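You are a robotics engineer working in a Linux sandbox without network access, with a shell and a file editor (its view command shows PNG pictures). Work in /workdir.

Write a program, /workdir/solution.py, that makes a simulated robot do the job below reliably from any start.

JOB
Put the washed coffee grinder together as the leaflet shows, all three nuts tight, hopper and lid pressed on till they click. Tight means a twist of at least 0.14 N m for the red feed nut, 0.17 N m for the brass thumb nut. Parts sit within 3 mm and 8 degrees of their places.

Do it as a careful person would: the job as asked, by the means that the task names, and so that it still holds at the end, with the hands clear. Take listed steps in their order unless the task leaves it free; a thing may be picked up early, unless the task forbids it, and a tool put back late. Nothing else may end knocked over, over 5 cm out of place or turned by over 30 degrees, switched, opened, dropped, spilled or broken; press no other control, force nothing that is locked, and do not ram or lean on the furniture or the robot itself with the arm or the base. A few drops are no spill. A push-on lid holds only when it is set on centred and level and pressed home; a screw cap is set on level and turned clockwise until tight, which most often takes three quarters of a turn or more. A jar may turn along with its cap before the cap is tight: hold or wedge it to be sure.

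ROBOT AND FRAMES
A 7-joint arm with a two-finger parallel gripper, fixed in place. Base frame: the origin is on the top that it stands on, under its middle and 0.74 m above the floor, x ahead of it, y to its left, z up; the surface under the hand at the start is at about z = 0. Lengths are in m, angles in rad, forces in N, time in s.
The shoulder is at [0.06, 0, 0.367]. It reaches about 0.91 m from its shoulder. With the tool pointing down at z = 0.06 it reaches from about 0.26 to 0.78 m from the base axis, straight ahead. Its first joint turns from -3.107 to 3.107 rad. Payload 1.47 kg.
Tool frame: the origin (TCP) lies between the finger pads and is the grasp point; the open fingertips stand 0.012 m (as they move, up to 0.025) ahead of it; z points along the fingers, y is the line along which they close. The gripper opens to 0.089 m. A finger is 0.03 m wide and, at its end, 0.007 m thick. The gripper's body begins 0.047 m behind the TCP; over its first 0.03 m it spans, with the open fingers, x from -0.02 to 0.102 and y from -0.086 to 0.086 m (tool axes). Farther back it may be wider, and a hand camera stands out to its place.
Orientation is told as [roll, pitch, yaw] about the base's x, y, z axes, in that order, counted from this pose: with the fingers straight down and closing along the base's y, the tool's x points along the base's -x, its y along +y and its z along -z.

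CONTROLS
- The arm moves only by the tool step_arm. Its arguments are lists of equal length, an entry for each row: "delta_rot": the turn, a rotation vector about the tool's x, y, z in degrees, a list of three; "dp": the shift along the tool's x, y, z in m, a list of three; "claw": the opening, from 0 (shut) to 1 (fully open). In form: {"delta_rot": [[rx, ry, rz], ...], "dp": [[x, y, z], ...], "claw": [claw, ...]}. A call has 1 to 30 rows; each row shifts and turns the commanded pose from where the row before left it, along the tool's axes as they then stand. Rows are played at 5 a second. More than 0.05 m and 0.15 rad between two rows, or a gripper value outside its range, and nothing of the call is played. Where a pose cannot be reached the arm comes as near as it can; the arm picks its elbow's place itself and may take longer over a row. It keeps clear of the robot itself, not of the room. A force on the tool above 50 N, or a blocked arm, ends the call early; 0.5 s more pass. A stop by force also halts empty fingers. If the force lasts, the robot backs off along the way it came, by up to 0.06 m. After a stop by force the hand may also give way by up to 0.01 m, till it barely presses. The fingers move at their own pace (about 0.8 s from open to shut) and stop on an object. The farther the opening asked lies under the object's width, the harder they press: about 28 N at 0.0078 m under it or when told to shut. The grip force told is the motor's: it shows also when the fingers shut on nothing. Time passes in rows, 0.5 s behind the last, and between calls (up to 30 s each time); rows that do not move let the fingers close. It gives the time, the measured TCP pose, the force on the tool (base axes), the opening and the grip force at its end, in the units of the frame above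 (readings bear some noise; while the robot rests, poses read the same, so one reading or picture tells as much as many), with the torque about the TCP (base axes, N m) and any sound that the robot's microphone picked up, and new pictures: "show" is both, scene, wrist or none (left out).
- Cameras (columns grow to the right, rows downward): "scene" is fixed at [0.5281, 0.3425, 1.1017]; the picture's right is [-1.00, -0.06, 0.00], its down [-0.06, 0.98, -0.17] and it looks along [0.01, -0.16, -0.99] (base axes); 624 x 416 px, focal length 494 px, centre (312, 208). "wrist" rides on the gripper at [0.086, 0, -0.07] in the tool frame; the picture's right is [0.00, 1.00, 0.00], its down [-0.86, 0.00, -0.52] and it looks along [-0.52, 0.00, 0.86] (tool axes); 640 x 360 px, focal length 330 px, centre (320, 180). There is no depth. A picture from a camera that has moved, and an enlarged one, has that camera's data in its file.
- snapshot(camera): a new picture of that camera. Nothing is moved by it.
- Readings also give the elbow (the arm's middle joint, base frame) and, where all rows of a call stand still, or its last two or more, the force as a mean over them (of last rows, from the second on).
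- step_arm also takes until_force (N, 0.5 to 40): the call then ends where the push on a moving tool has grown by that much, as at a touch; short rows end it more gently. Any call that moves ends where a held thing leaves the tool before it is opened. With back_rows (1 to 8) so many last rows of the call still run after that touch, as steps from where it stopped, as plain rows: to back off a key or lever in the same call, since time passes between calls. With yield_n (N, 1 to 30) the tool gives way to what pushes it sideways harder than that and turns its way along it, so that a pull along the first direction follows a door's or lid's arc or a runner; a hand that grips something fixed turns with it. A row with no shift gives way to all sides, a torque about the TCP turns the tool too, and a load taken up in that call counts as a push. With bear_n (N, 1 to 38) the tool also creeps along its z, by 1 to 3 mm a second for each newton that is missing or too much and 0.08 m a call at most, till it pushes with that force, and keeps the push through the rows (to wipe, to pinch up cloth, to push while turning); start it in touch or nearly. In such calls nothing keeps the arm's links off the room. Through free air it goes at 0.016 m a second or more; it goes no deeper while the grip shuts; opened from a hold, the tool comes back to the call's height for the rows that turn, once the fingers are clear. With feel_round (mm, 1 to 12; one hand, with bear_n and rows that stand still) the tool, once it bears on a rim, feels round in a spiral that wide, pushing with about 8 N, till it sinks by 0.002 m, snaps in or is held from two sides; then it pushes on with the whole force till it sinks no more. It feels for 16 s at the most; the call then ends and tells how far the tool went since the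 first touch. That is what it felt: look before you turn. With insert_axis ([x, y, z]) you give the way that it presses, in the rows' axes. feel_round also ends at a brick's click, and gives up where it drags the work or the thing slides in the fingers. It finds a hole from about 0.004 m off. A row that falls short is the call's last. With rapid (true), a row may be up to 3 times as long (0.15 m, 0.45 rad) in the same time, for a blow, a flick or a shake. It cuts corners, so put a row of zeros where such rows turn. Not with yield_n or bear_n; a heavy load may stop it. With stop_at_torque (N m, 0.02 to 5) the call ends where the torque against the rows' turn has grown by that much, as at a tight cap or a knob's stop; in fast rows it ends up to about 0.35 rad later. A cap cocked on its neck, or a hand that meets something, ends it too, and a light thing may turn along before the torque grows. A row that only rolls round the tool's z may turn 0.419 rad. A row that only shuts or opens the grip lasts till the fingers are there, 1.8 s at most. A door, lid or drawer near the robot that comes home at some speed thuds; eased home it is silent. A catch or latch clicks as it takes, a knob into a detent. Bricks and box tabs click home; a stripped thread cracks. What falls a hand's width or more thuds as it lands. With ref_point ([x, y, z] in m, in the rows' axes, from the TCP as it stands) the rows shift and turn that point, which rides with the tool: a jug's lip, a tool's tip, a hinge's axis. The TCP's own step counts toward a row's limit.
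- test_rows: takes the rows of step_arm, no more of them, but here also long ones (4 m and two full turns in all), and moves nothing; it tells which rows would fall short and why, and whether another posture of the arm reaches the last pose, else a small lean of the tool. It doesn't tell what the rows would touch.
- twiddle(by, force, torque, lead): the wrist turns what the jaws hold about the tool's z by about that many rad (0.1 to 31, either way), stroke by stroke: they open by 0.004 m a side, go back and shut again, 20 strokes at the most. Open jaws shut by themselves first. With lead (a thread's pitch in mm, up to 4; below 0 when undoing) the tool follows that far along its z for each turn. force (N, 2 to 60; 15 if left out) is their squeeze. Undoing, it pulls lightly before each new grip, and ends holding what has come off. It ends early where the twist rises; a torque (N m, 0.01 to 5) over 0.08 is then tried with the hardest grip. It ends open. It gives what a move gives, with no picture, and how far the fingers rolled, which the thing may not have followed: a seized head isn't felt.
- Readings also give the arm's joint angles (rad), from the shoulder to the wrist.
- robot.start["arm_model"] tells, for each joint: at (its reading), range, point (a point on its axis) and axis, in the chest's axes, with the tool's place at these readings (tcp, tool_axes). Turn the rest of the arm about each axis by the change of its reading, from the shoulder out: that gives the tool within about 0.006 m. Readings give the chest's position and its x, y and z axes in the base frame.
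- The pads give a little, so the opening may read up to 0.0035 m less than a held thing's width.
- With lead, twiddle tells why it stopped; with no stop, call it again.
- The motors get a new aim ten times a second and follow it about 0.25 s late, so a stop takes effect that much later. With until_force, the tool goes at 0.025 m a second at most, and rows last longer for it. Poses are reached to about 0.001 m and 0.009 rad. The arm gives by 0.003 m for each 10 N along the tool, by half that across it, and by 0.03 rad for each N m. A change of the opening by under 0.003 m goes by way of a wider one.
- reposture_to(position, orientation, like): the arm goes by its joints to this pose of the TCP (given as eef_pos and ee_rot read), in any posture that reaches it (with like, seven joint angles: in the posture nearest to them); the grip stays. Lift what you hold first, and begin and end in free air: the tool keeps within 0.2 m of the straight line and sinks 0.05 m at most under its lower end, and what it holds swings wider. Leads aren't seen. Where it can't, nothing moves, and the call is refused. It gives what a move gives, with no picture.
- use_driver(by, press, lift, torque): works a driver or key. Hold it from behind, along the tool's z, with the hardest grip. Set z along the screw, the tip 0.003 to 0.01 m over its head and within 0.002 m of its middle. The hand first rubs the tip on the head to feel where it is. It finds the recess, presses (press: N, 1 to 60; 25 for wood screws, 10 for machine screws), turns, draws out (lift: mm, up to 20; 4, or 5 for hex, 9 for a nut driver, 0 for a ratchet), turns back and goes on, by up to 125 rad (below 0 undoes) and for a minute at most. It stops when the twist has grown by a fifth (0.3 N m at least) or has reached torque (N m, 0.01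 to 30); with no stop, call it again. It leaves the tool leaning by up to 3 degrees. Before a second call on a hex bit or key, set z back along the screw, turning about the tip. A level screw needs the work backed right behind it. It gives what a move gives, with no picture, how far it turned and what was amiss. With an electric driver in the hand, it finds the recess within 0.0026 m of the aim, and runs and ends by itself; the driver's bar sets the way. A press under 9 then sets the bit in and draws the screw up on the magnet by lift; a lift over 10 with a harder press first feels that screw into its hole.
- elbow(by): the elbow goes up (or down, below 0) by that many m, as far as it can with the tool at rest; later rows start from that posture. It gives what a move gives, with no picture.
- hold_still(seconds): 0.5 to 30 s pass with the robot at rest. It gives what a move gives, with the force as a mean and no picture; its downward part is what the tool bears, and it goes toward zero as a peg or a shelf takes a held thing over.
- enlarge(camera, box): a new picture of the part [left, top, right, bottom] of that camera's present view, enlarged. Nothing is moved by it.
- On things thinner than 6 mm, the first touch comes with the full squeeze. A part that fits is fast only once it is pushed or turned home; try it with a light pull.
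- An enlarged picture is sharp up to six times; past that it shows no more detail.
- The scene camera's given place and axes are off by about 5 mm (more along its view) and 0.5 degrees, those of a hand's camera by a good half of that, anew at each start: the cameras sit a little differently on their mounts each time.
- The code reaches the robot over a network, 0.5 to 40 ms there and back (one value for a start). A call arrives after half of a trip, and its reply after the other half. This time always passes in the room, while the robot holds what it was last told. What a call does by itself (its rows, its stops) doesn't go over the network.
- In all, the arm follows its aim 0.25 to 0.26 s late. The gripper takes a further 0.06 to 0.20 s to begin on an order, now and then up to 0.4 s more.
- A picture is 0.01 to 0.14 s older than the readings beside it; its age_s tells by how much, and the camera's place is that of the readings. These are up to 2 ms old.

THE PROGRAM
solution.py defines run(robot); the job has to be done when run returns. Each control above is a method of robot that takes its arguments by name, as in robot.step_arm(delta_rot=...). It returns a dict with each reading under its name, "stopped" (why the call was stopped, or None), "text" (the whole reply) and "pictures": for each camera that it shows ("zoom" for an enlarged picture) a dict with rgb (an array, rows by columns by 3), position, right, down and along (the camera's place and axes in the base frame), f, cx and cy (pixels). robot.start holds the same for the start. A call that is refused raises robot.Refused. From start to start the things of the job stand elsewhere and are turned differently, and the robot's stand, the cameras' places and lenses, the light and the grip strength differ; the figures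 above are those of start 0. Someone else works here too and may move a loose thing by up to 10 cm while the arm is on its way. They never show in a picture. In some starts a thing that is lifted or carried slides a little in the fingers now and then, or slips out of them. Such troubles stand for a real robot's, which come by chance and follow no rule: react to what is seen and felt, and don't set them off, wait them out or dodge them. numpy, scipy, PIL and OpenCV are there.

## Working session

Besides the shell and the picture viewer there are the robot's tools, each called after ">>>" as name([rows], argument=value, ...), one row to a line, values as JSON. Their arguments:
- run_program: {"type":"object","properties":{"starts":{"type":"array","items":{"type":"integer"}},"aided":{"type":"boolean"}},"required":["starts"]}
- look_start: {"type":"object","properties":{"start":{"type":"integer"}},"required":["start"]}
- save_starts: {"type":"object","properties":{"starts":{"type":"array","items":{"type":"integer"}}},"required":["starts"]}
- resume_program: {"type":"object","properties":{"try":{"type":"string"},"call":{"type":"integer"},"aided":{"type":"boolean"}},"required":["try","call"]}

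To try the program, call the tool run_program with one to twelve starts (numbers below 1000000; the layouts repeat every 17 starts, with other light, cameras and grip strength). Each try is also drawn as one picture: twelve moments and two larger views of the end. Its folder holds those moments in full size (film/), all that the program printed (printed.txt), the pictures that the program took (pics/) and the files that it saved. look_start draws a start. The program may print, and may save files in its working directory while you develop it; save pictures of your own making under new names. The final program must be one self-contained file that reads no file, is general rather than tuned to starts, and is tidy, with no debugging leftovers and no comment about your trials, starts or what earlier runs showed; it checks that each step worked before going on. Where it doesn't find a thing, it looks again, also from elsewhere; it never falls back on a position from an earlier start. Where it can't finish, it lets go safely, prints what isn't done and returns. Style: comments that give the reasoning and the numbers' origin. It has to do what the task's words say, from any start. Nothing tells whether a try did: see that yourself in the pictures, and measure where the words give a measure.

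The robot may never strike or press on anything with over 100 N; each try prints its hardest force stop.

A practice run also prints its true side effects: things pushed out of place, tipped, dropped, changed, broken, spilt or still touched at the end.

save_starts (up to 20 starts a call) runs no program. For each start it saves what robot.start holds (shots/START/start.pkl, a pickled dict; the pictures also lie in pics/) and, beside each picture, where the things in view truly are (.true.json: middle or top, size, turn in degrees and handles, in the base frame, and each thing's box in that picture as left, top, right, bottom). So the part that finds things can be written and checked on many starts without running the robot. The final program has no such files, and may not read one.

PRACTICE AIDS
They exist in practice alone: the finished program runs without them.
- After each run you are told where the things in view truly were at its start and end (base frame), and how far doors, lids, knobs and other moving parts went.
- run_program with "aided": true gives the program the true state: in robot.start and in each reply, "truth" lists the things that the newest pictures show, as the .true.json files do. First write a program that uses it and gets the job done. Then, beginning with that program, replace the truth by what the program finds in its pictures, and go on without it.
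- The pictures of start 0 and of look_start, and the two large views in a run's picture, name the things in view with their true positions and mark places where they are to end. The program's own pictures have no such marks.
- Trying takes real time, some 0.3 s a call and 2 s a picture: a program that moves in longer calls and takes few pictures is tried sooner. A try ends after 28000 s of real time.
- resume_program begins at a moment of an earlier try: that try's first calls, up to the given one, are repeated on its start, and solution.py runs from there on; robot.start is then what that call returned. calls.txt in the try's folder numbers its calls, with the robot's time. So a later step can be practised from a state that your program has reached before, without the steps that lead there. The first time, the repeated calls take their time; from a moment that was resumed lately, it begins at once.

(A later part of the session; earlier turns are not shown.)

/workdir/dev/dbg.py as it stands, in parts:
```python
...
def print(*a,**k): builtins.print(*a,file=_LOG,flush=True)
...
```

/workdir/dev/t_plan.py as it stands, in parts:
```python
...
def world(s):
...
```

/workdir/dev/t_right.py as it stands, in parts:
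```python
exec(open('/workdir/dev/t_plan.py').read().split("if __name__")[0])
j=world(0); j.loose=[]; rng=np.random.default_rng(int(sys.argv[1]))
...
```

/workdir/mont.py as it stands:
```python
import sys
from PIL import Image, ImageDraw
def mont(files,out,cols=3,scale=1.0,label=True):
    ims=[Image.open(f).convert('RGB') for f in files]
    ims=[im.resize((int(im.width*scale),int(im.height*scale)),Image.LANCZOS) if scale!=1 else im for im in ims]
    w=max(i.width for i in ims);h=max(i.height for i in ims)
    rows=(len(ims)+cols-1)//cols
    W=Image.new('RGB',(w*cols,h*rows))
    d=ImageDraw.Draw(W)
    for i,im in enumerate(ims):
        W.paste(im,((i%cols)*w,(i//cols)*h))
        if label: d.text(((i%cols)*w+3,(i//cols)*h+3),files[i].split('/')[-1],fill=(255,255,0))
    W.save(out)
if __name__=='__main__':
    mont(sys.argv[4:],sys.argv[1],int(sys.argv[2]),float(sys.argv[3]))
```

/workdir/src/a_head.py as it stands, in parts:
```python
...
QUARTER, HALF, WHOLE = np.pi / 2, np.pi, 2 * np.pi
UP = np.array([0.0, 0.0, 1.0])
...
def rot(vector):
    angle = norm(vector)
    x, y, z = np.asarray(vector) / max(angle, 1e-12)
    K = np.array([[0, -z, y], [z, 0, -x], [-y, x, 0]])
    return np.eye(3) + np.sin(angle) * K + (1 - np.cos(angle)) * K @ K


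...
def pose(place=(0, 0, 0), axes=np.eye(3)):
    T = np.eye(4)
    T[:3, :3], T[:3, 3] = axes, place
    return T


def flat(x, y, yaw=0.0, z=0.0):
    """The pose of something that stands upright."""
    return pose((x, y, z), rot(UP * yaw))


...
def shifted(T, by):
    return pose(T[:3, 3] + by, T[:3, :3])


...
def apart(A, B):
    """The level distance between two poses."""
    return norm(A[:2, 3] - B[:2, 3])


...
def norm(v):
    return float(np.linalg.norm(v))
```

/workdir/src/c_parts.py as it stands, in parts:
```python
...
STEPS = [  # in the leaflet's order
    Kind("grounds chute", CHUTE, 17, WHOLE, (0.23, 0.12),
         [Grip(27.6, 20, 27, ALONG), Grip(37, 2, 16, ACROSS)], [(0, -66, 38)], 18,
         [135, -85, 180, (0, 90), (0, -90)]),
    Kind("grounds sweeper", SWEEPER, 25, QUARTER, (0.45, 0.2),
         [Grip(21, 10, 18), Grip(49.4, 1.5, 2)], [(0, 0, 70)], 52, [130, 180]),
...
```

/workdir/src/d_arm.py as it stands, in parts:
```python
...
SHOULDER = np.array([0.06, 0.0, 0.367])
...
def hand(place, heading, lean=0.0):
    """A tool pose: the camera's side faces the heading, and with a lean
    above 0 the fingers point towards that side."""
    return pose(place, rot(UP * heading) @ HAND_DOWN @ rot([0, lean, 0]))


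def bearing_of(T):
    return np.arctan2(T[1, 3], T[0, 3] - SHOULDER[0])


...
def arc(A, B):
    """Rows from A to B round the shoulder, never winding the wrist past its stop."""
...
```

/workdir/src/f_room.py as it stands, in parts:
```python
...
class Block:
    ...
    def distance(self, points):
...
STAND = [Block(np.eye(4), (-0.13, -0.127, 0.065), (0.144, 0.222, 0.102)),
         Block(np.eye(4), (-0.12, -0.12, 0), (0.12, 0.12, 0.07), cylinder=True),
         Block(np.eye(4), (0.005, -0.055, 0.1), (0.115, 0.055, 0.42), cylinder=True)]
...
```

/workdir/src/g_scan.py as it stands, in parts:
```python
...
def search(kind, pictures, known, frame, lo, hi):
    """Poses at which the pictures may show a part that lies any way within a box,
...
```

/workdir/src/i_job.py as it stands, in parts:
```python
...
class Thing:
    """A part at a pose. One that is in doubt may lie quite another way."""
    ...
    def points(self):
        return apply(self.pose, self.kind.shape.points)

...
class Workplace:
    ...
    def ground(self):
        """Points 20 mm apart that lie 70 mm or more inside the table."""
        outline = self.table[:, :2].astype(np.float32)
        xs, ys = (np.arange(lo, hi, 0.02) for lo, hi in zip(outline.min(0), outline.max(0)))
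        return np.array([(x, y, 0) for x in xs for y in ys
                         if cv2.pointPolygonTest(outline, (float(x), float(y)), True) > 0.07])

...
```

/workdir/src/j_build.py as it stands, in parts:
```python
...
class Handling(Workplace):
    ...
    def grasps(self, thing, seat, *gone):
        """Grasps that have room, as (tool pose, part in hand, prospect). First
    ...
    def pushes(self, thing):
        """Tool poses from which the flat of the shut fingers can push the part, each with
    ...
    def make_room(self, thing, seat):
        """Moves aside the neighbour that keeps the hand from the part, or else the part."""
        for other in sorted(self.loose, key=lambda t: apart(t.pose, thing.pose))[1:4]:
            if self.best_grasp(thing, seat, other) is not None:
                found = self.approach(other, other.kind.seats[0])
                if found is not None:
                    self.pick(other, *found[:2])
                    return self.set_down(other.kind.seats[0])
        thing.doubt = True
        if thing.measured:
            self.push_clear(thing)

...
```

View /tmp/m225.png

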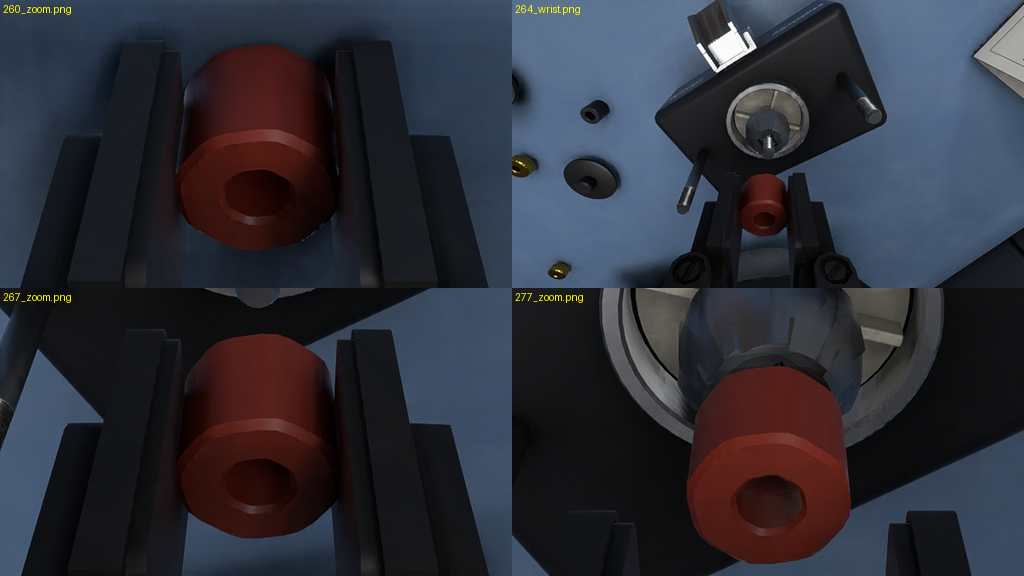

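```bash
cd /workdir/runs/042_start225/pics; F=$(ls *.png | awk -F_ '$1>=285 && $1<=360'); echo $F; python3 /workdir/mont.py /tmp/m225.png 2 0.9 $(ls *wrist.png | awk -F_ '$1>=285 && $1<=380' | head -4); cd /workdir/runs/042_start224/pics;  echo $(ls *.png | awk -F_ '$1>=140 && $1<=215'); python3 /workdir/mont.py /tmp/m224.png 2 0.9 $(ls *wrist.png *scene.png | awk -F_ '$1>=145 && $1<=200' | sort -n | head -4)
```

```text
293_zoom.png 297_wrist.png 299_zoom.png 316_wrist.png 317_scene.png 318_zoom.png 319_zoom.png 320_zoom.png 321_zoom.png 322_zoom.png 323_zoom.png 324_zoom.png 329_wrist.png 334_zoom.png 341_zoom.png 347_zoom.png 355_zoom.png 356_scene.png 357_zoom.png 358_zoom.png 359_zoom.png 360_zoom.png
147_zoom.png 152_wrist.png 155_zoom.png 167_zoom.png 171_wrist.png 173_zoom.png 185_zoom.png 194_wrist.png 195_scene.png 196_zoom.png 197_zoom.png 198_zoom.png 199_zoom.png 200_zoom.png 201_zoom.png 202_zoom.png 206_wrist.png 207_scene.png 208_zoom.png 209_zoom.png 210_zoom.png 211_zoom.png 212_zoom.png 213_zoom.png 214_zoom.png
```

View /tmp/m225.png

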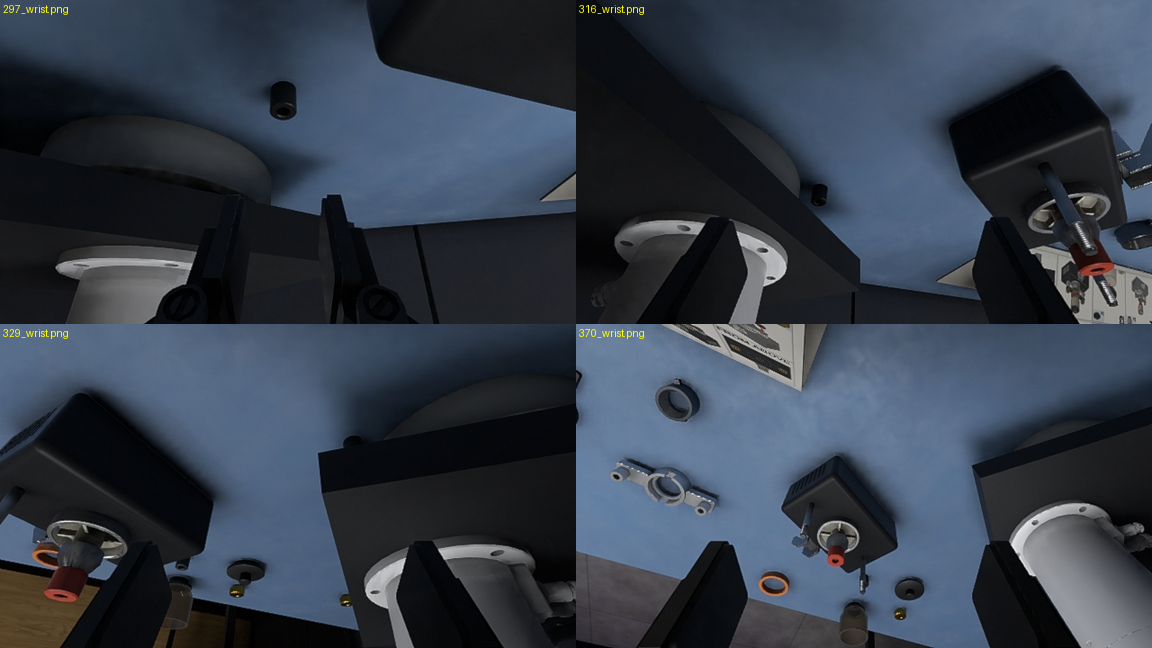

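View /tmp/m224.png

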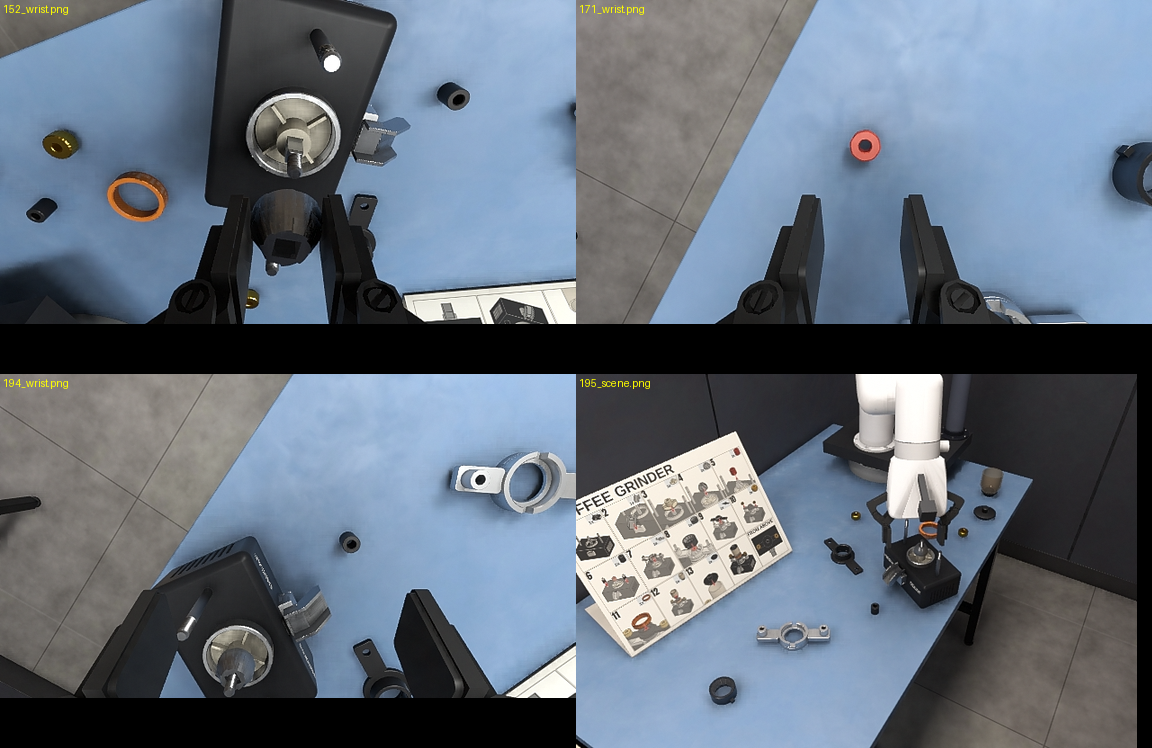

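```bash
cd /workdir; cat > dev/t_moved.py <<'EOF'
"""parts moved by 5-10 cm to a free spot: can the hand get at them?  t_moved.py seed n layouts"""
import sys; _argv=sys.argv[1:]; __name__='lib'
exec(open('/workdir/dev/t_plan.py').read())
rng=np.random.default_rng(int(_argv[0])); tot=0; cnt={}
for s in map(int,_argv[2:]):
    j=world(s); all_=list(j.loose); G=j.ground()
    for t0_ in all_:
      for n in range(int(_argv[1])):
        kind=t0_.kind; i=STEPS.index(kind)
        j.fitted=[Thing(k,seat) for k in STEPS[:i] for seat in k.seats]; j.loose=[t for t in all_ if STEPS.index(t.kind)>=i and t is not t0_]
        blocks=j.blocks()
        for _ in range(200):
            T=shifted(t0_.pose,rot(UP*rng.uniform(0,WHOLE))[:,0]*rng.uniform(.04,.1))@flat(0,0,rng.uniform(-.3,.3)); t=Thing(kind,T); c=T[:2,3]
            if np.linalg.norm(G[:,:2]-c,axis=1).min()>.04: continue
            P=t.points()[::5]; d=min(b.distance(P).min() for b in blocks)
            if d>.005: break
        else: continue
        tot+=1; r=norm(c-SHOULDER[:2]); under=STAND[0].distance(P*[1,1,0]+.08*UP).min()
        if d>.04 and r<.8 and under>.06: continue
        j.loose.append(t); out=''; t0=time.time(); p0=c.copy()
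        for k in range(4):
            if next(j.grasps(t,kind.seats[0]),None): out+='grasp'; break
            if any(next(j.grasps(t,kind.seats[0],o),None) for o in sorted(j.loose,key=lambda o:apart(o.pose,t.pose))[1:3] if apart(o.pose,t.pose)<.12): out+='neighbour'; break
            p=next(j.pushes(t),None)
            if p is None: out+='DEAD'; break
            out+='push '; t.pose=shifted(t.pose,p[1])
        cnt[out]=cnt.get(out,0)+1
        if out!='grasp': print(s,kind.name,p0.round(3),'r%.3f under%.3f d%.3f'%(r,under,d),out,'%.0fs'%(time.time()-t0),flush=True)
print('total',tot,cnt)
EOF
export OMP_NUM_THREADS=1; (timeout 560 python3 dev/t_moved.py 1 4 0 1 2 3 4 5 6 7 > /tmp/k1.txt 2>&1 &  timeout 560 python3 dev/t_moved.py 2 4 8 9 10 11 12 13 14 15 16 > /tmp/k2.txt 2>&1; wait); cat /tmp/k1.txt /tmp/k2.txt | cut -c1-160
```

```text
0 spacer sleeve [0.387 0.219] r0.394 under0.236 d0.006 neighbour 3s
1 ring burr [ 0.744 -0.51 ] r0.853 under0.689 d0.143 push DEAD 40s
2 throat plate [ 0.837 -0.384] r0.867 under0.667 d0.229 DEAD 18s
2 grinder lid [0.137 0.101] r0.127 under0.000 d0.023 DEAD 8s
2 grinder lid [0.101 0.199] r0.204 under0.000 d0.039 DEAD 9s
3 spacer sleeve [0.475 0.288] r0.505 under0.329 d0.006 DEAD 8s
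3 spacer sleeve [0.504 0.274] r0.522 under0.357 d0.018 push grasp 5s
3 ring burr [0.913 0.151] r0.866 under0.747 d0.173 DEAD 23s
3 ring burr [0.908 0.152] r0.861 under0.742 d0.173 DEAD 24s
3 ring burr [0.919 0.067] r0.862 under0.753 d0.092 DEAD 22s
3 red feed nut [0.853 0.339] r0.863 under0.709 d0.162 DEAD 14s
4 spacer sleeve [ 0.246 -0.023] r0.187 under0.093 d0.011 push grasp 8s
5 red feed nut [ 0.831 -0.359] r0.851 under0.715 d0.156 push grasp 11s
5 red feed nut [ 0.838 -0.349] r0.853 under0.719 d0.167 push DEAD 29s
5 brass thumb nut [0.242 0.158] r0.241 under0.087 d0.007 neighbour 2s
5 brass thumb nut [0.144 0.142] r0.165 under0.000 d0.049 DEAD 7s
6 spacer sleeve [ 0.223 -0.429] r0.459 under0.305 d0.021 push grasp 5s
6 red feed nut [ 0.289 -0.75 ] r0.784 under0.629 d0.008 neighbour 3s
6 red feed nut [ 0.313 -0.816] r0.855 under0.699 d0.037 push DEAD 28s
7 grounds sweeper [ 0.426 -0.302] r0.475 under0.307 d0.013 neighbour 8s
7 grounds sweeper [ 0.398 -0.272] r0.433 under0.267 d0.014 neighbour 9s
7 ring burr [ 0.65 -0.63] r0.863 under0.691 d0.125 DEAD 25s
7 red feed nut [ 0.441 -0.352] r0.519 under0.364 d0.007 push grasp 3s
total 444 {'grasp': 207, 'neighbour': 5, 'push DEAD': 3, 'DEAD': 10, 'push grasp': 5}
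10 ring burr [ 0.759 -0.533] r0.879 under0.715 d0.197 DEAD 21s
10 grounds chute [0.183 0.057] r0.136 under0.017 d0.044 push grasp 4s
10 brass thumb nut [ 0.244 -0.216] r0.284 under0.122 d0.023 push push grasp 14s
11 spacer sleeve [ 0.412 -0.034] r0.353 under0.259 d0.012 neighbour 2s
11 burr carrier [ 0.734 -0.538] r0.862 under0.658 d0.125 DEAD 34s
12 spacer sleeve [ 0.394 -0.03 ] r0.335 under0.241 d0.011 push grasp 11s
12 spacer sleeve [ 0.407 -0.049] r0.350 under0.256 d0.006 push grasp 8s
12 orange scale ring [0.168 0.014] r0.109 under0.000 d0.021 DEAD 8s
12 orange scale ring [ 0.267 -0.066] r0.217 under0.095 d0.005 DEAD 14s
12 red feed nut [ 0.551 -0.145] r0.512 under0.400 d0.005 neighbour 3s
12 brass thumb nut [ 0.281 -0.109] r0.247 under0.127 d0.006 push DEAD 27s
12 brass thumb nut [ 0.217 -0.077] r0.175 under0.062 d0.008 neighbour 5s
12 brass thumb nut [0.264 0.029] r0.206 under0.110 d0.013 neighbour 4s
12 grinder lid [0.123 0.176] r0.187 under0.000 d0.039 DEAD 6s
13 spacer sleeve [ 0.386 -0.081] r0.336 under0.233 d0.010 push grasp 6s
13 ring burr [ 0.781 -0.457] r0.854 under0.697 d0.118 push DEAD 41s
13 ring burr [ 0.79 -0.56] r0.920 under0.755 d0.124 DEAD 23s
13 ring burr [ 0.747 -0.529] r0.867 under0.702 d0.102 DEAD 25s
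13 red feed nut [ 0.852 -0.376] r0.877 under0.740 d0.095 DEAD 16s
13 red feed nut [ 0.855 -0.332] r0.862 under0.730 d0.091 DEAD 13s
14 red feed nut [ 0.805 -0.434] r0.862 under0.718 d0.108 DEAD 17s
14 red feed nut [ 0.7   -0.368] r0.738 under0.596 d0.009 neighbour 2s
15 ring burr [ 0.712 -0.562] r0.861 under0.694 d0.082 DEAD 23s
16 spacer sleeve [0.604 0.137] r0.561 under0.452 d0.016 push grasp 3s
16 ring burr [0.87  0.251] r0.848 under0.705 d0.131 push grasp 17s
16 grounds chute [0.388 0.156] r0.363 under0.224 d0.011 neighbour 0s
total 504 {'grasp': 207, 'DEAD': 11, 'push grasp': 6, 'push push grasp': 1, 'neighbour': 6, 'push DEAD': 2}
```

```bash
cd /workdir; python3 - <<'EOF'
import glob,re
for f in sorted(glob.glob('runs/0[234]*/log.txt')):
    s=open(f).read()
    if 'DROP' in s: continue
    L=s.split('\n')
    for i,l in enumerate(L):
        if re.search(r': (it has slipped|the fingers no longer)',l):
            rec=next((x for x in L[i:i+3] if 'recover' in x),'')
            m=re.search(r'p \[([^\]]*)\]',rec); p=[float(v) for v in m.group(1).split()] if m else None
            nxt=next((x for x in L[i+1:i+80] if ('examined' in x and 'None' not in x) or 'picked' in x or x.startswith('fitted')),'')
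            m=re.search(r'\[([^\]]*)\]',nxt); q=[float(v) for v in m.group(1).split()] if m else None
            t=re.search(r'tilt \d+',nxt)
            print(f[5:-8],l.split(':')[0],[round(v) for v in p] if p else '',[round(v) for v in q] if q else nxt[:20],'d %.0f'%((p[0]-q[0])**2+(p[1]-q[1])**2)**.5 if p and q else '',t.group(0) if t else '')
EOF
```

```text
020_start0 throat plate [592, 15, 100] [547, 15, 123] d 46 
020_start5 brass thumb nut [442, -114, 123] [431, -91, 118] d 26 
020_start5 brass thumb nut [454, -232, 187] [493, -112, 123] d 126 
023_start0 throat plate [671, 14, 157] [694, 12, 122] d 23 
023_start25 grounds sweeper [746, -198, 129] [747, -197, 127] d 2 
023_start25 grounds sweeper [746, -198, 129] [747, -197, 127] d 1 
023_start25 cone burr [492, -330, 195] [498, -307, 119] d 24 
023_start25 cone burr [462, -253, 194] [502, -307, 119] d 67 
023_start25 burr carrier [624, -131, 120] [626, -135, 120] d 4 
023_start25 bean hopper [401, -53, 216] [335, 177, 138] d 240 
026_start1 burr carrier [568, -366, 119] [533, -358, 120] d 36 
026_start1 ring burr [656, -447, 129] [656, -450, 132] d 4 
027_start11 burr carrier [687, -414, 122] [689, -378, 127] d 36 
028_start14 cone burr [535, -128, 164] [528, -138, 120] d 11 
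028_start15 grounds chute [433, 17, 139] [427, 12, 138] d 8 
028_start9 cone burr [603, -383, 180] [603, -382, 120] d 2 
030_start101 grounds chute [327, 201, 200] [303, 194, 136] d 25 
030_start101 burr carrier [716, 182, 121] [713, 189, 118] d 7 
030_start101 brass thumb nut [410, 226, 120] [416, 225, 120] d 7 
030_start104 red feed nut [346, -271, 182] [465, -264, 124] d 120 
030_start104 brass thumb nut [382, -99, 122] [380, -100, 122] d 2 
030_start106 grounds chute [246, 197, 137] [248, 200, 138] d 4 
030_start106 ring burr [470, -326, 128] [470, -327, 127] d 1 
031_start103 red feed nut [613, -264, 122] [612, -264, 121] d 1 
031_start112 spacer sleeve [389, -297, 183] [562, -246, 125] d 180 
031_start201 grounds chute [258, -232, 138] [259, -231, 136] d 1 
031_start202 ring burr [612, -502, 131] [594, -500, 130] d 19 
034_start103 grounds chute [222, -30, 131] [255, -70, 142] d 52 
035_start103 grounds chute [113, -295, 79] [112, -298, 140] d 3 
035_start103 brass thumb nut [458, -251, 214] fitted: brass thumb   
035_start115 red feed nut [455, -169, 197] fitted: red feed nut  
035_start115 brass thumb nut [394, -137, 202] fitted: brass thumb   
036_start203 grounds sweeper [618, 303, 128] [607, 300, 129] d 11 
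036_start203 throat plate [502, 120, 193]   
036_start213 grounds chute [343, -24, 212] [326, 123, 138] d 148 
036_start213 cone burr [602, -381, 118] [600, -382, 118] d 2 
037_start7 spacer sleeve [368, -345, 191]   
038_start1 grounds chute [267, -226, 182]   
040_start219 grounds chute [423, 48, 138] [434, 39, 14] d 14 tilt 0
040_start222 grounds chute [163, -350, 136] [76, -479, 15] d 156 tilt 91
040_start222 grounds chute [148, -375, 139] [182, -371, 17] d 34 tilt 131
040_start222 grounds sweeper [402, -294, 203] [332, -390, 6] d 119 tilt 0
040_start222 ring burr [654, -451, 132] [648, -448, 10] d 6 tilt 0
040_start223 cone burr [505, -163, 119] [502, -157, 8] d 7 tilt 0
040_start223 brass thumb nut [421, 106, 121] [419, 106, 9] d 2 tilt 0
```

```bash
cd /workdir; cat > dev/t_edge.py <<'EOF'
import sys; __name__='lib'
exec(open('/workdir/dev/t_plan.py').read())
allv=[]
for s in range(17):
    j=world(s); o=j.table[:,:2].astype(np.float32); ins=lambda T:cv2.pointPolygonTest(o,(float(T[0,3]),float(T[1,3])),True)
    out=[]
    for t in j.loose:
        A=hand(t.pose[:3,3],bearing_of(t.pose)); B=hand(j.base[:3,3],bearing_of(j.base))
        d=[ins(T) for T in [A]+arc(A,B)]; allv+=list(np.interp(np.linspace(0,1,10),np.linspace(0,1,len(d)),d))
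        if np.mean(d)<.11: out.append('%s %.0f/%.0f/%.0f'%(t.kind.name.split()[-1],d[0]*1e3,min(d)*1e3,np.mean(d)*1e3))
    print(s,'base %.0f'%(ins(j.base)*1e3),', '.join(out))
print(np.histogram(allv,[-1,0,.03,.06,.1,.15,.2,1])[0]/len(allv))
EOF
OMP_NUM_THREADS=1 python3 dev/t_edge.py; grep -c "^DROP" runs/041_*/log.txt runs/038_*/log.txt| tr '\n' ' '; cat dev/x_drop.py; grep -n "brass.*on base\|^DROP.*brass\|search" runs/041_start4/log.txt | cut -c1-200
```

```text
0 base 236 
1 base 236 
2 base 321 
3 base 102 sweeper 75/75/84, sleeve 136/88/103, nut 80/68/78, nut 78/73/82, hopper 85/29/55, lid 61/43/60
4 base 296 
5 base 317 
6 base 273 
7 base 273 
8 base 311 
9 base 295 
10 base 307 
11 base 322 
12 base 220 
13 base 212 
14 base 291 
15 base 251 
16 base 242 
[0.    0.003 0.014 0.068 0.141 0.176 0.597]
runs/041_start0/log.txt:3 runs/041_start11/log.txt:5 runs/041_start13/log.txt:2 runs/041_start14/log.txt:2 runs/041_start15/log.txt:6 runs/041_start3/log.txt:5 runs/041_start4/log.txt:3 runs/041_start9/log.txt:2 runs/038_start0/log.txt:3 runs/038_start1/log.txt:0 runs/038_start11/log.txt:1 runs/038_start12/log.txt:5 runs/038_start13/log.txt:1 runs/038_start14/log.txt:4 runs/038_start15/log.txt:3 runs/038_start16/log.txt:3 runs/038_start3/log.txt:2 runs/038_start4/log.txt:3 runs/038_start6/log.txt:1 runs/038_start9/log.txt:2 
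# experiment: lets parts go over the grinder, saves what that looks like (run aided)
_RNG=np.random.default_rng(); _DROPS={}; _FIRST=_RNG.integers(0,11); _bring=Assembly.bring; _ND=[0]; _TRUTH=[None]
_cg=Counted.__getattr__
def _ga(s,n):
    v=_cg(s,n)
    if n not in('enlarge','snapshot'): return v
    def f(**k):
        r=v(**k); _TRUTH[0]=r.get('truth'); return r
    return f
Counted.__getattr__=_ga
def _drop(self,seat):
    kind=self.held.kind
    if STEPS.index(kind)<_FIRST*(_FIRST>1) or _DROPS.get(kind,0)>=1+(kind.shape in(SLEEVE,BRASS_NUT)) or self.arm.reply['time_s']>2300: return _bring(self,seat)
    _DROPS[kind]=_DROPS.get(kind,0)+1
    over=max(kind.entry+0.025,BASE.height+0.015-seat[2,3]); place=self.placing(seat)
    off=_RNG.normal(0,_RNG.choice([.003,.008,.025]),2)
    if kind.shape is CHUTE: off=(self.base[:3,:3]@[_RNG.choice([-.04,.04]),.066+_RNG.uniform(-.03,.03),0])[:2]
    self.go(shifted(self.goal_for(place,over),[*off,0]))
    self.arm.opening=self.held.grip.width+.006; self.arm.play([self.arm.aim]*6)
    held=self.held; self.held=None; aim=self.arm.aim
    self.arm.move(shifted(aim,.03*UP))
    top=max(apply(T,s.points)[:,2].max() for s,T in self.grinder())
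    pics=[]; tr=[]
    for _ in itertools.islice(self.viewpoints(self.base[:3,3]+(top-.02)*UP,.235),4):
        pics.append(self.eyes.hand_view(self.base[:3,3]+(top-.02)*UP+.09*np.vstack([np.eye(3),-np.eye(3)])))
        t=_TRUTH[0]; t=t.get('things',t) if isinstance(t,dict) else t
        tr+=[x for x in (t or []) if x['name']==kind.name]
    _ND[0]+=1
    pickle.dump(dict(kind=kind.name,base=self.base,fitted=[(t.kind.name,t.pose) for t in self.fitted],truth=tr,
        pics=[dict(rgb=p.rgb,camera=p.camera,f=p.f,centre=p.centre,hidden=p.hidden,tool=p.tool,width=self.arm.width) for p in pics]),open('drop%02d.pkl'%_ND[0],'wb'))
    print('DROP',_ND[0],kind.name,off*1e3,{str((apply(inv(self.base),x['centre'])*1e3).round())+' tilt %s'%x.get('tilt') for x in tr})
    where=aim@held.pose; self.lost[kind]=where[:3,3]
    if apart(where,self.base@seat)<.03: self.confirm(kind,seat); raise Trouble('fell into place')
    raise Trouble('dropped')
Assembly.bring=_drop
ATTEMPTS=9
_search=search
def search(*a):
    r=_search(*a); print('   search',['%.2f %s t%.0f'%(w,(apply(inv(JOB[0].base)@T,a[0].shape.weight)*1e3).round(),np.degrees(tilt_of(T))) for w,T in r[:4]]); return r
239:   examined fit102 brass thumb nut  2 pics [326.79 210.3    9.24] on base [297. -61.] tilt 0 foot 0.0 t1201
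246:DROP 2 brass thumb nut [-23.69 -14.15] {'[-128.   33.    8.] tilt 0', '[411.  86.   8.] tilt 0'}
260:   examined fit112 brass thumb nut  2 pics [ 335.8  -225.49    9.24] on base [-128.   33.] tilt 0 foot 0.0 t1336
267:DROP 3 brass thumb nut [-5.58 -2.59] {'[-59.  36.  78.] tilt 180', '[411.  85.   8.] tilt 0'}
283:   search ['0.47 [-60.  36.  75.] t2', '0.47 [-60.  35.  75.] t4', '0.46 [-60.  35.  75.] t6', '0.46 [-60.  36.  75.] t2']
286:   examined fit122 brass thumb nut  2 pics [ 317.18 -159.37   74.88] on base [-60.  35.] tilt 0 foot 65.6 t1580
297:   search ['0.48 [-59.  35.  76.] t3', '0.47 [-60.  36.  75.] t3', '0.47 [-60.  36.  75.] t3', '0.47 [-60.  36.  75.] t1']
300:   examined fit123 brass thumb nut  2 pics [ 317.21 -159.19   75.46] on base [-59.  35.] tilt 1 foot 66.1 t1778
```

```bash
cd /workdir; sed -n 283,330p runs/041_start4/log.txt | cut -c1-210; grep -h "^DROP" runs/03[78]_*/log.txt runs/041_*/log.txt | cut -c1-130 | sed 's/DROP [0-9]* //; s/\[[^]]*\] {/{/' | sort; sed -n 1,40p dev/t_search0.py
```

```text
   search ['0.47 [-60.  36.  75.] t2', '0.47 [-60.  35.  75.] t4', '0.46 [-60.  35.  75.] t6', '0.46 [-60.  36.  75.] t2']
   swung to 0.50: 0.46 room 179 err [ 0.3   0.63 -0.18]
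   swung to -0.25: -0.23 room 101 err [-0.18 -0.49 -0.39]
   examined fit122 brass thumb nut  2 pics [ 317.18 -159.37   74.88] on base [-60.  35.] tilt 0 foot 65.6 t1580
brass thumb nut: the hand cannot get at it
   recover t1580 wall 1507 #1191 p [ 324.2 -147.9  193.6] err [-0.1  0.   0. ] w 88.6 F [ 0.5 -0.5 -0.3] tw -1.5 lean 0.3 q7 2.0
   swung to 0.00: -0.04 room 147 err [ 0.   0.2 -0.2]
   swung to 0.25: 0.20 room 174 err [ 0.05 -0.17  0.5 ]
   swung to -0.50: -0.44 room 211 err [ 0.1 -0.2 -0.7]
   swung to 0.00: 0.01 room 133 err [ 0.09  0.31 -0.2 ]
   swung to -0.50: -0.50 room 302 err [-0.3 -0.3 -0.2]
   swung to 0.75: 0.75 room 159 err [-0.4  0.4  0. ]
   swung to 0.50: 0.51 room 142 err [-0.    0.63  0.14]
   swung to -0.07: -0.07 room 62 err [-0.45  0.04 -0.49]
   search ['0.48 [-59.  35.  76.] t3', '0.47 [-60.  36.  75.] t3', '0.47 [-60.  36.  75.] t3', '0.47 [-60.  36.  75.] t1']
   swung to 0.50: 0.46 room 180 err [ 0.4 -0.3  0.4]
   swung to -0.25: -0.23 room 101 err [-0.01 -0.03  0.02]
   examined fit123 brass thumb nut  2 pics [ 317.21 -159.19   75.46] on base [-59.  35.] tilt 1 foot 66.1 t1778
   swung to 0.75: 0.72 room 194 err [ 0.09 -0.23  0.02]
   picked brass thumb nut t1797 wall 1789 #1373 p [ 321.  -156.6  189.3] err [0.72 1.21 0.81] w 24.3 F [ 0.2 -0.5 -0.2] tw 1.0 lean -0.1 q7 -0.8
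   fit124 fit_base share 0.69 delta [ 0.53 -1.22 -0.  ] r[ 0.   -0.   -0.01] 
   fit125 fit_in_hand share 0.70 delta [-0.01  0.02  0.03] r[-0.04  0.05  0.  ] 
   in hand True moved [0.14 0.08 0.07] r[-0.07  0.09  0.01]
   over t1808 [-60.16   0.06 137.99] r[ -0.05  -0.   -60.11] F [-0.4  0.4 -0.3]
   lowered t1810 [-60.47  -0.07 131.29] r[ -0.02  -0.05 -60.  ] F [ 0.2 -0.5  0.4]
   spiral True 7 (-60.6,0.1,131.3|2,-1,2|0.00) (-60.6,0.2,131.3|2,-1,3|-0.01) (-60.6,0.1,131.2|3,1,4|-0.01) (-60.5,0.0,131.2|3,1,4|0.00) (-60.5,-0.1,131.1|2,1,3|-0.02) (-60.3,0.1,129.5|-0,-0,-0|0.00) (-60.3,0.1
   lowered t1819 [-59.65   0.34 125.39] r[ -0.02  -0.05 -60.  ] F [ 0.9 -0.2  0. ]
   fit126 see_on_seat share 0.42 delta [-0.04 -0.25 -0.52] r[-0.26 -0.04 -0.  ] 
   fit127 see_on_seat share 0.79 delta [ 0.11 -0.18 -3.27] r[-0.04 -0.43 -0.  ] 
   swung to 0.25: 0.20 room 155 err [ 0.  -0.4  0.1]
   swung to -0.08: -0.07 room 64 err [ 0.29 -0.23  0.11]
   fit128 fit_base share 0.77 delta [ 0.02  0.05 -0.  ] r[-0.   -0.    0.03] 
   fit129 fit_base share 0.73 delta [-0.03  0.08 -0.  ] r[-0.   -0.   -0.03] 
   base now [337.53 -92.91  -0.  ] r[ -0.     0.   103.69]
   put on t1858 wall 1861 #1427 p [ 369.  -102.1  274.4] err [-0.1  0.   0. ] w 88.6 F [ 0.3  0.  -0.7] tw -0.0 lean 0.0 q7 0.1
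     > t1876.7 z 147.5 w 37.6  {'fingers rolled': 2.042, 'strokes': 2}
   fit130 see_on_seat share 0.39 delta [-0.03  0.35 -0.59] r[-0.05 -0.21  0.  ] 
   swung to 0.25: 0.26 room 150 err [ 0.01 -0.23  0.46]
   fit131 see_on_seat share 0.84 delta [-0.12  0.62 -3.19] r[ 0.1  -0.31  0.  ] 
   fit132 see_on_seat share 0.42 delta [ 0.07  0.41 -0.76] r[-0.01 -0.2   0.  ] 
   fit133 see_on_seat share 0.86 delta [-0.09  0.45 -4.01] r[ 0.13 -0.29  0.  ] 
   fit134 see_on_seat share 0.41 delta [ 0.05  0.39 -0.75] r[-0.16 -0.2   0.  ] 
   fit135 see_on_seat share 0.86 delta [-0.12  0.48 -3.43] r[ 0.21 -0.41  0.  ] 
   fit136 see_on_seat share 0.39 delta [ 0.23  0.61 -0.72] r[ 0.09 -0.29 -0.  ] 
   fit137 see_on_seat share 0.86 delta [ 0.14  0.58 -3.31] r[ 0.15 -0.47 -0.  ] 
brass thumb nut: it does not get tight on its seat
   recover t1967 wall 1985 #1519 p [ 357.8 -138.7  240.1] err [-0.81 -0.29 -0.32] w 88.5 F [-1.3  0.1  0.1] tw 1.5 lean 0.0 q7 -1.3
   fit138 see_on_seat share 0.41 delta [0.23 0.37 0.78] r[-0.27  0.09  0.  ] 
bean hopper {'[  1.  -0. 163.] tilt 0'}
bean hopper {'[ -1.  -0. 163.] tilt 0'}
bean hopper {'[-111.   31.   28.] tilt 73'}
bean hopper {'[-241.  230.   28.] tilt 90'}
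brass thumb nut {'[  -24. -1513.  -727.] tilt 90', '[-295.   74.    8.] tilt 180', '[   78. -1050.  -727.] ti
brass thumb nut {'[ 50. 218.   8.] tilt 0', '[110. 269.   8.] tilt 0'}
brass thumb nut {'[ 89. 354.   8.] tilt 0', '[ -62. -147.    8.] tilt 0'}
brass thumb nut {'[ 89. 354.   8.] tilt 0', '[-59.  97.   8.] tilt 180'}
brass thumb nut {'[-108.   29.    8.] tilt 0', '[-276.  -10.    8.] tilt 0'}
brass thumb nut {'[-115.    1.    8.] tilt 0', '[-229.  122.    8.] tilt 0'}
brass thumb nut {'[-119.  167.    8.] tilt 0', '[ 429. -769. -727.] tilt 90'}
brass thumb nut {'[-128.   33.    8.] tilt 0', '[411.  86.   8.] tilt 0'}
brass thumb nut {'[-137.   85.   13.] tilt 90', '[-343.  -79.    8.] tilt 180'}
brass thumb nut {'[-229.  122.    8.] tilt 0', '[-60.  34.  78.] tilt 0'}
brass thumb nut {'[-343.  -80.    8.] tilt 180', '[ -68. -173.    8.] tilt 0'}
brass thumb nut {'[-432.   83.    8.] tilt 0', '[-144.   15.    8.] tilt 0'}
brass thumb nut {'[-433.   83.    8.] tilt 0', '[-177.  -94.    8.] tilt 180'}
brass thumb nut {'[-59.  36.  78.] tilt 180', '[411.  85.   8.] tilt 0'}
brass thumb nut {'[-60.  34.  78.] tilt 180', '[-276.  -10.    8.] tilt 0'}
brass thumb nut {'[210. 214.   8.] tilt 0', '[-155.   35.    8.] tilt 180'}
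brass thumb nut {'[410.  87.   8.] tilt 0', '[-110.   -3.    8.] tilt 180'}
brass thumb nut {'[411.  87.   8.] tilt 0', '[ -14. -160.   13.] tilt 90'}
burr carrier {'[ -25. -136.   29.] tilt 90'}
burr carrier {'[ 87. 221.  17.] tilt 0'}
cone burr {'[  0.  -0. 114.] tilt 4'}
cone burr {'[ 819. 1178. -724.] tilt 90', '[ 837.  954. -724.] tilt 90'}
cone burr {'[-296.  195. -731.] tilt 0'}
cone burr {'[-32.  19.  87.] tilt 39'}
cone burr {'[-44.  13.  79.] tilt 180'}
cone burr {'[-49.  22.  79.] tilt 0'}
cone burr {'[18. 42. 84.] tilt 23'}
grinder lid {'[  2.   1. 207.] tilt 14'}
grinder lid {'[  4.   1. 207.] tilt 26'}
grinder lid {'[ -66. -123.   13.] tilt 180'}
grounds chute {'[ 41. -21.  86.] tilt 0'}
grounds chute {'[ 68. -34.  84.] tilt 90'}
grounds chute {'[-43. -16.  86.] tilt 0'}
grounds chute {'[105.  18.  14.] tilt 90'}
grounds chute {'[161. 125.  12.] tilt 135'}
grounds chute {'[199. 135.  14.] tilt 90'}
grounds chute {'[21. 93. 12.] tilt 135'}
grounds sweeper {'[ 0. -0. 80.] tilt 0'}
grounds sweeper {'[-37.   6.  89.] tilt 24'}
grounds sweeper {'[-44. -20.  84.] tilt 141'}
orange scale ring {'[  8.   8. 139.] tilt 28'}
orange scale ring {'[ -7.  -4. 139.] tilt 25'}
orange scale ring {'[ -78. -329. -733.] tilt 0'}
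orange scale ring {'[ 12.   3. 140.] tilt 25'}
orange scale ring {'[ 13.  -0. 140.] tilt 25'}
orange scale ring {'[-78. 103.   7.] tilt 0'}
red feed nut {'[ -0.   0. 125.] tilt 0'}
red feed nut {'[ 135. -180.   11.] tilt 90'}
red feed nut {'[ 179. -335.   11.] tilt 90'}
red feed nut {'[-14. 154.  10.] tilt 0'}
ring burr {'[ -75. -204.   11.] tilt 180'}
ring burr {'[ 16. 237.  23.] tilt 91'}
spacer sleeve {'[ 305. -131.   10.] tilt 0', '[ -7. 188.   9.] tilt 90'}
spacer sleeve {'[-171.  229.   10.] tilt 0', '[-535. -249.    9.] tilt 90'}
spacer sleeve {'[-200.    7.    9.] tilt 90', '[ 122. -183.   10.] tilt 0'}
spacer sleeve {'[-200.    7.    9.] tilt 90', '[-67. -11.  80.] tilt 0'}
spacer sleeve {'[-34. 483.   9.] tilt 90', '[ -8. 188.   9.] tilt 90'}
spacer sleeve {'[-70. 146.   9.] tilt 90', '[ 165. -302.   10.] tilt 0'}
throat plate {'[  1.  -3. 137.] tilt 12'}
throat plate {'[  18. -196.   11.] tilt 0'}
throat plate {'[  42. -163.   11.] tilt 180'}
throat plate {'[  5.   1. 147.] tilt 0'}
throat plate {'[ -13. -290.   11.] tilt 180'}
throat plate {'[ -42. -175.   24.] tilt 114'}
throat plate {'[-10. 150.  11.] tilt 180'}
throat plate {'[-11.   0. 147.] tilt 0'}
throat plate {'[-17. 154.  11.] tilt 0'}
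exec(open('/workdir/dev/common.py').read())
base=flat(.50176,.12029,np.radians(-176.34))
K={k.name:k for k in STEPS}
known=[(BASE,base)]+[(k.shape,base@s) for k in STEPS[:7] for s in k.seats]
pics=[shot('/workdir/runs/036_start203/pics/%d_zoom'%n) for n in (511,515,519)]
told=pose([.086,0,-.07],np.array([[0,1,0],[-.86,0,-.52],[-.52,0,.86]]).T)
for p in pics: p.camera=p.camera@pose(np.array([-1.08,-1.23,-.74])*MM,rot(np.radians([-.24,.1,-.33])))
t0=time.time()
views=[TopView(p) for p in pics]
for v in views: v.wipe(known)
print(time.time()-t0)
kind=K[sys.argv[1]]
F=search(kind,pics,known,base,(-.08,-.05,.07),(.08,.06,.14))
print(time.time()-t0)
for w,T in F: print('%.3f'%w,(inv(base)@T)[:3,3]*1e3,'tilt %.0f yaw %.0f'%(np.degrees(tilt_of(T)),np.degrees(yaw_of(inv(base)@T))))
T,share,_=fit(kind.shape,F[0][1],pics,[3*MM]*3+[.1]*3,blockers=known,reach=2.5*MM); print(share,T[:3,3],np.degrees(tilt_of(T)))
tile([draw(p,[(kind.shape,T,known)]) for p in pics]+[cv2.resize(np.dstack([np.clip(views[0].edge_maps.sum(0)*2,0,255).astype('u1')]*3),(640,360))],2)
```

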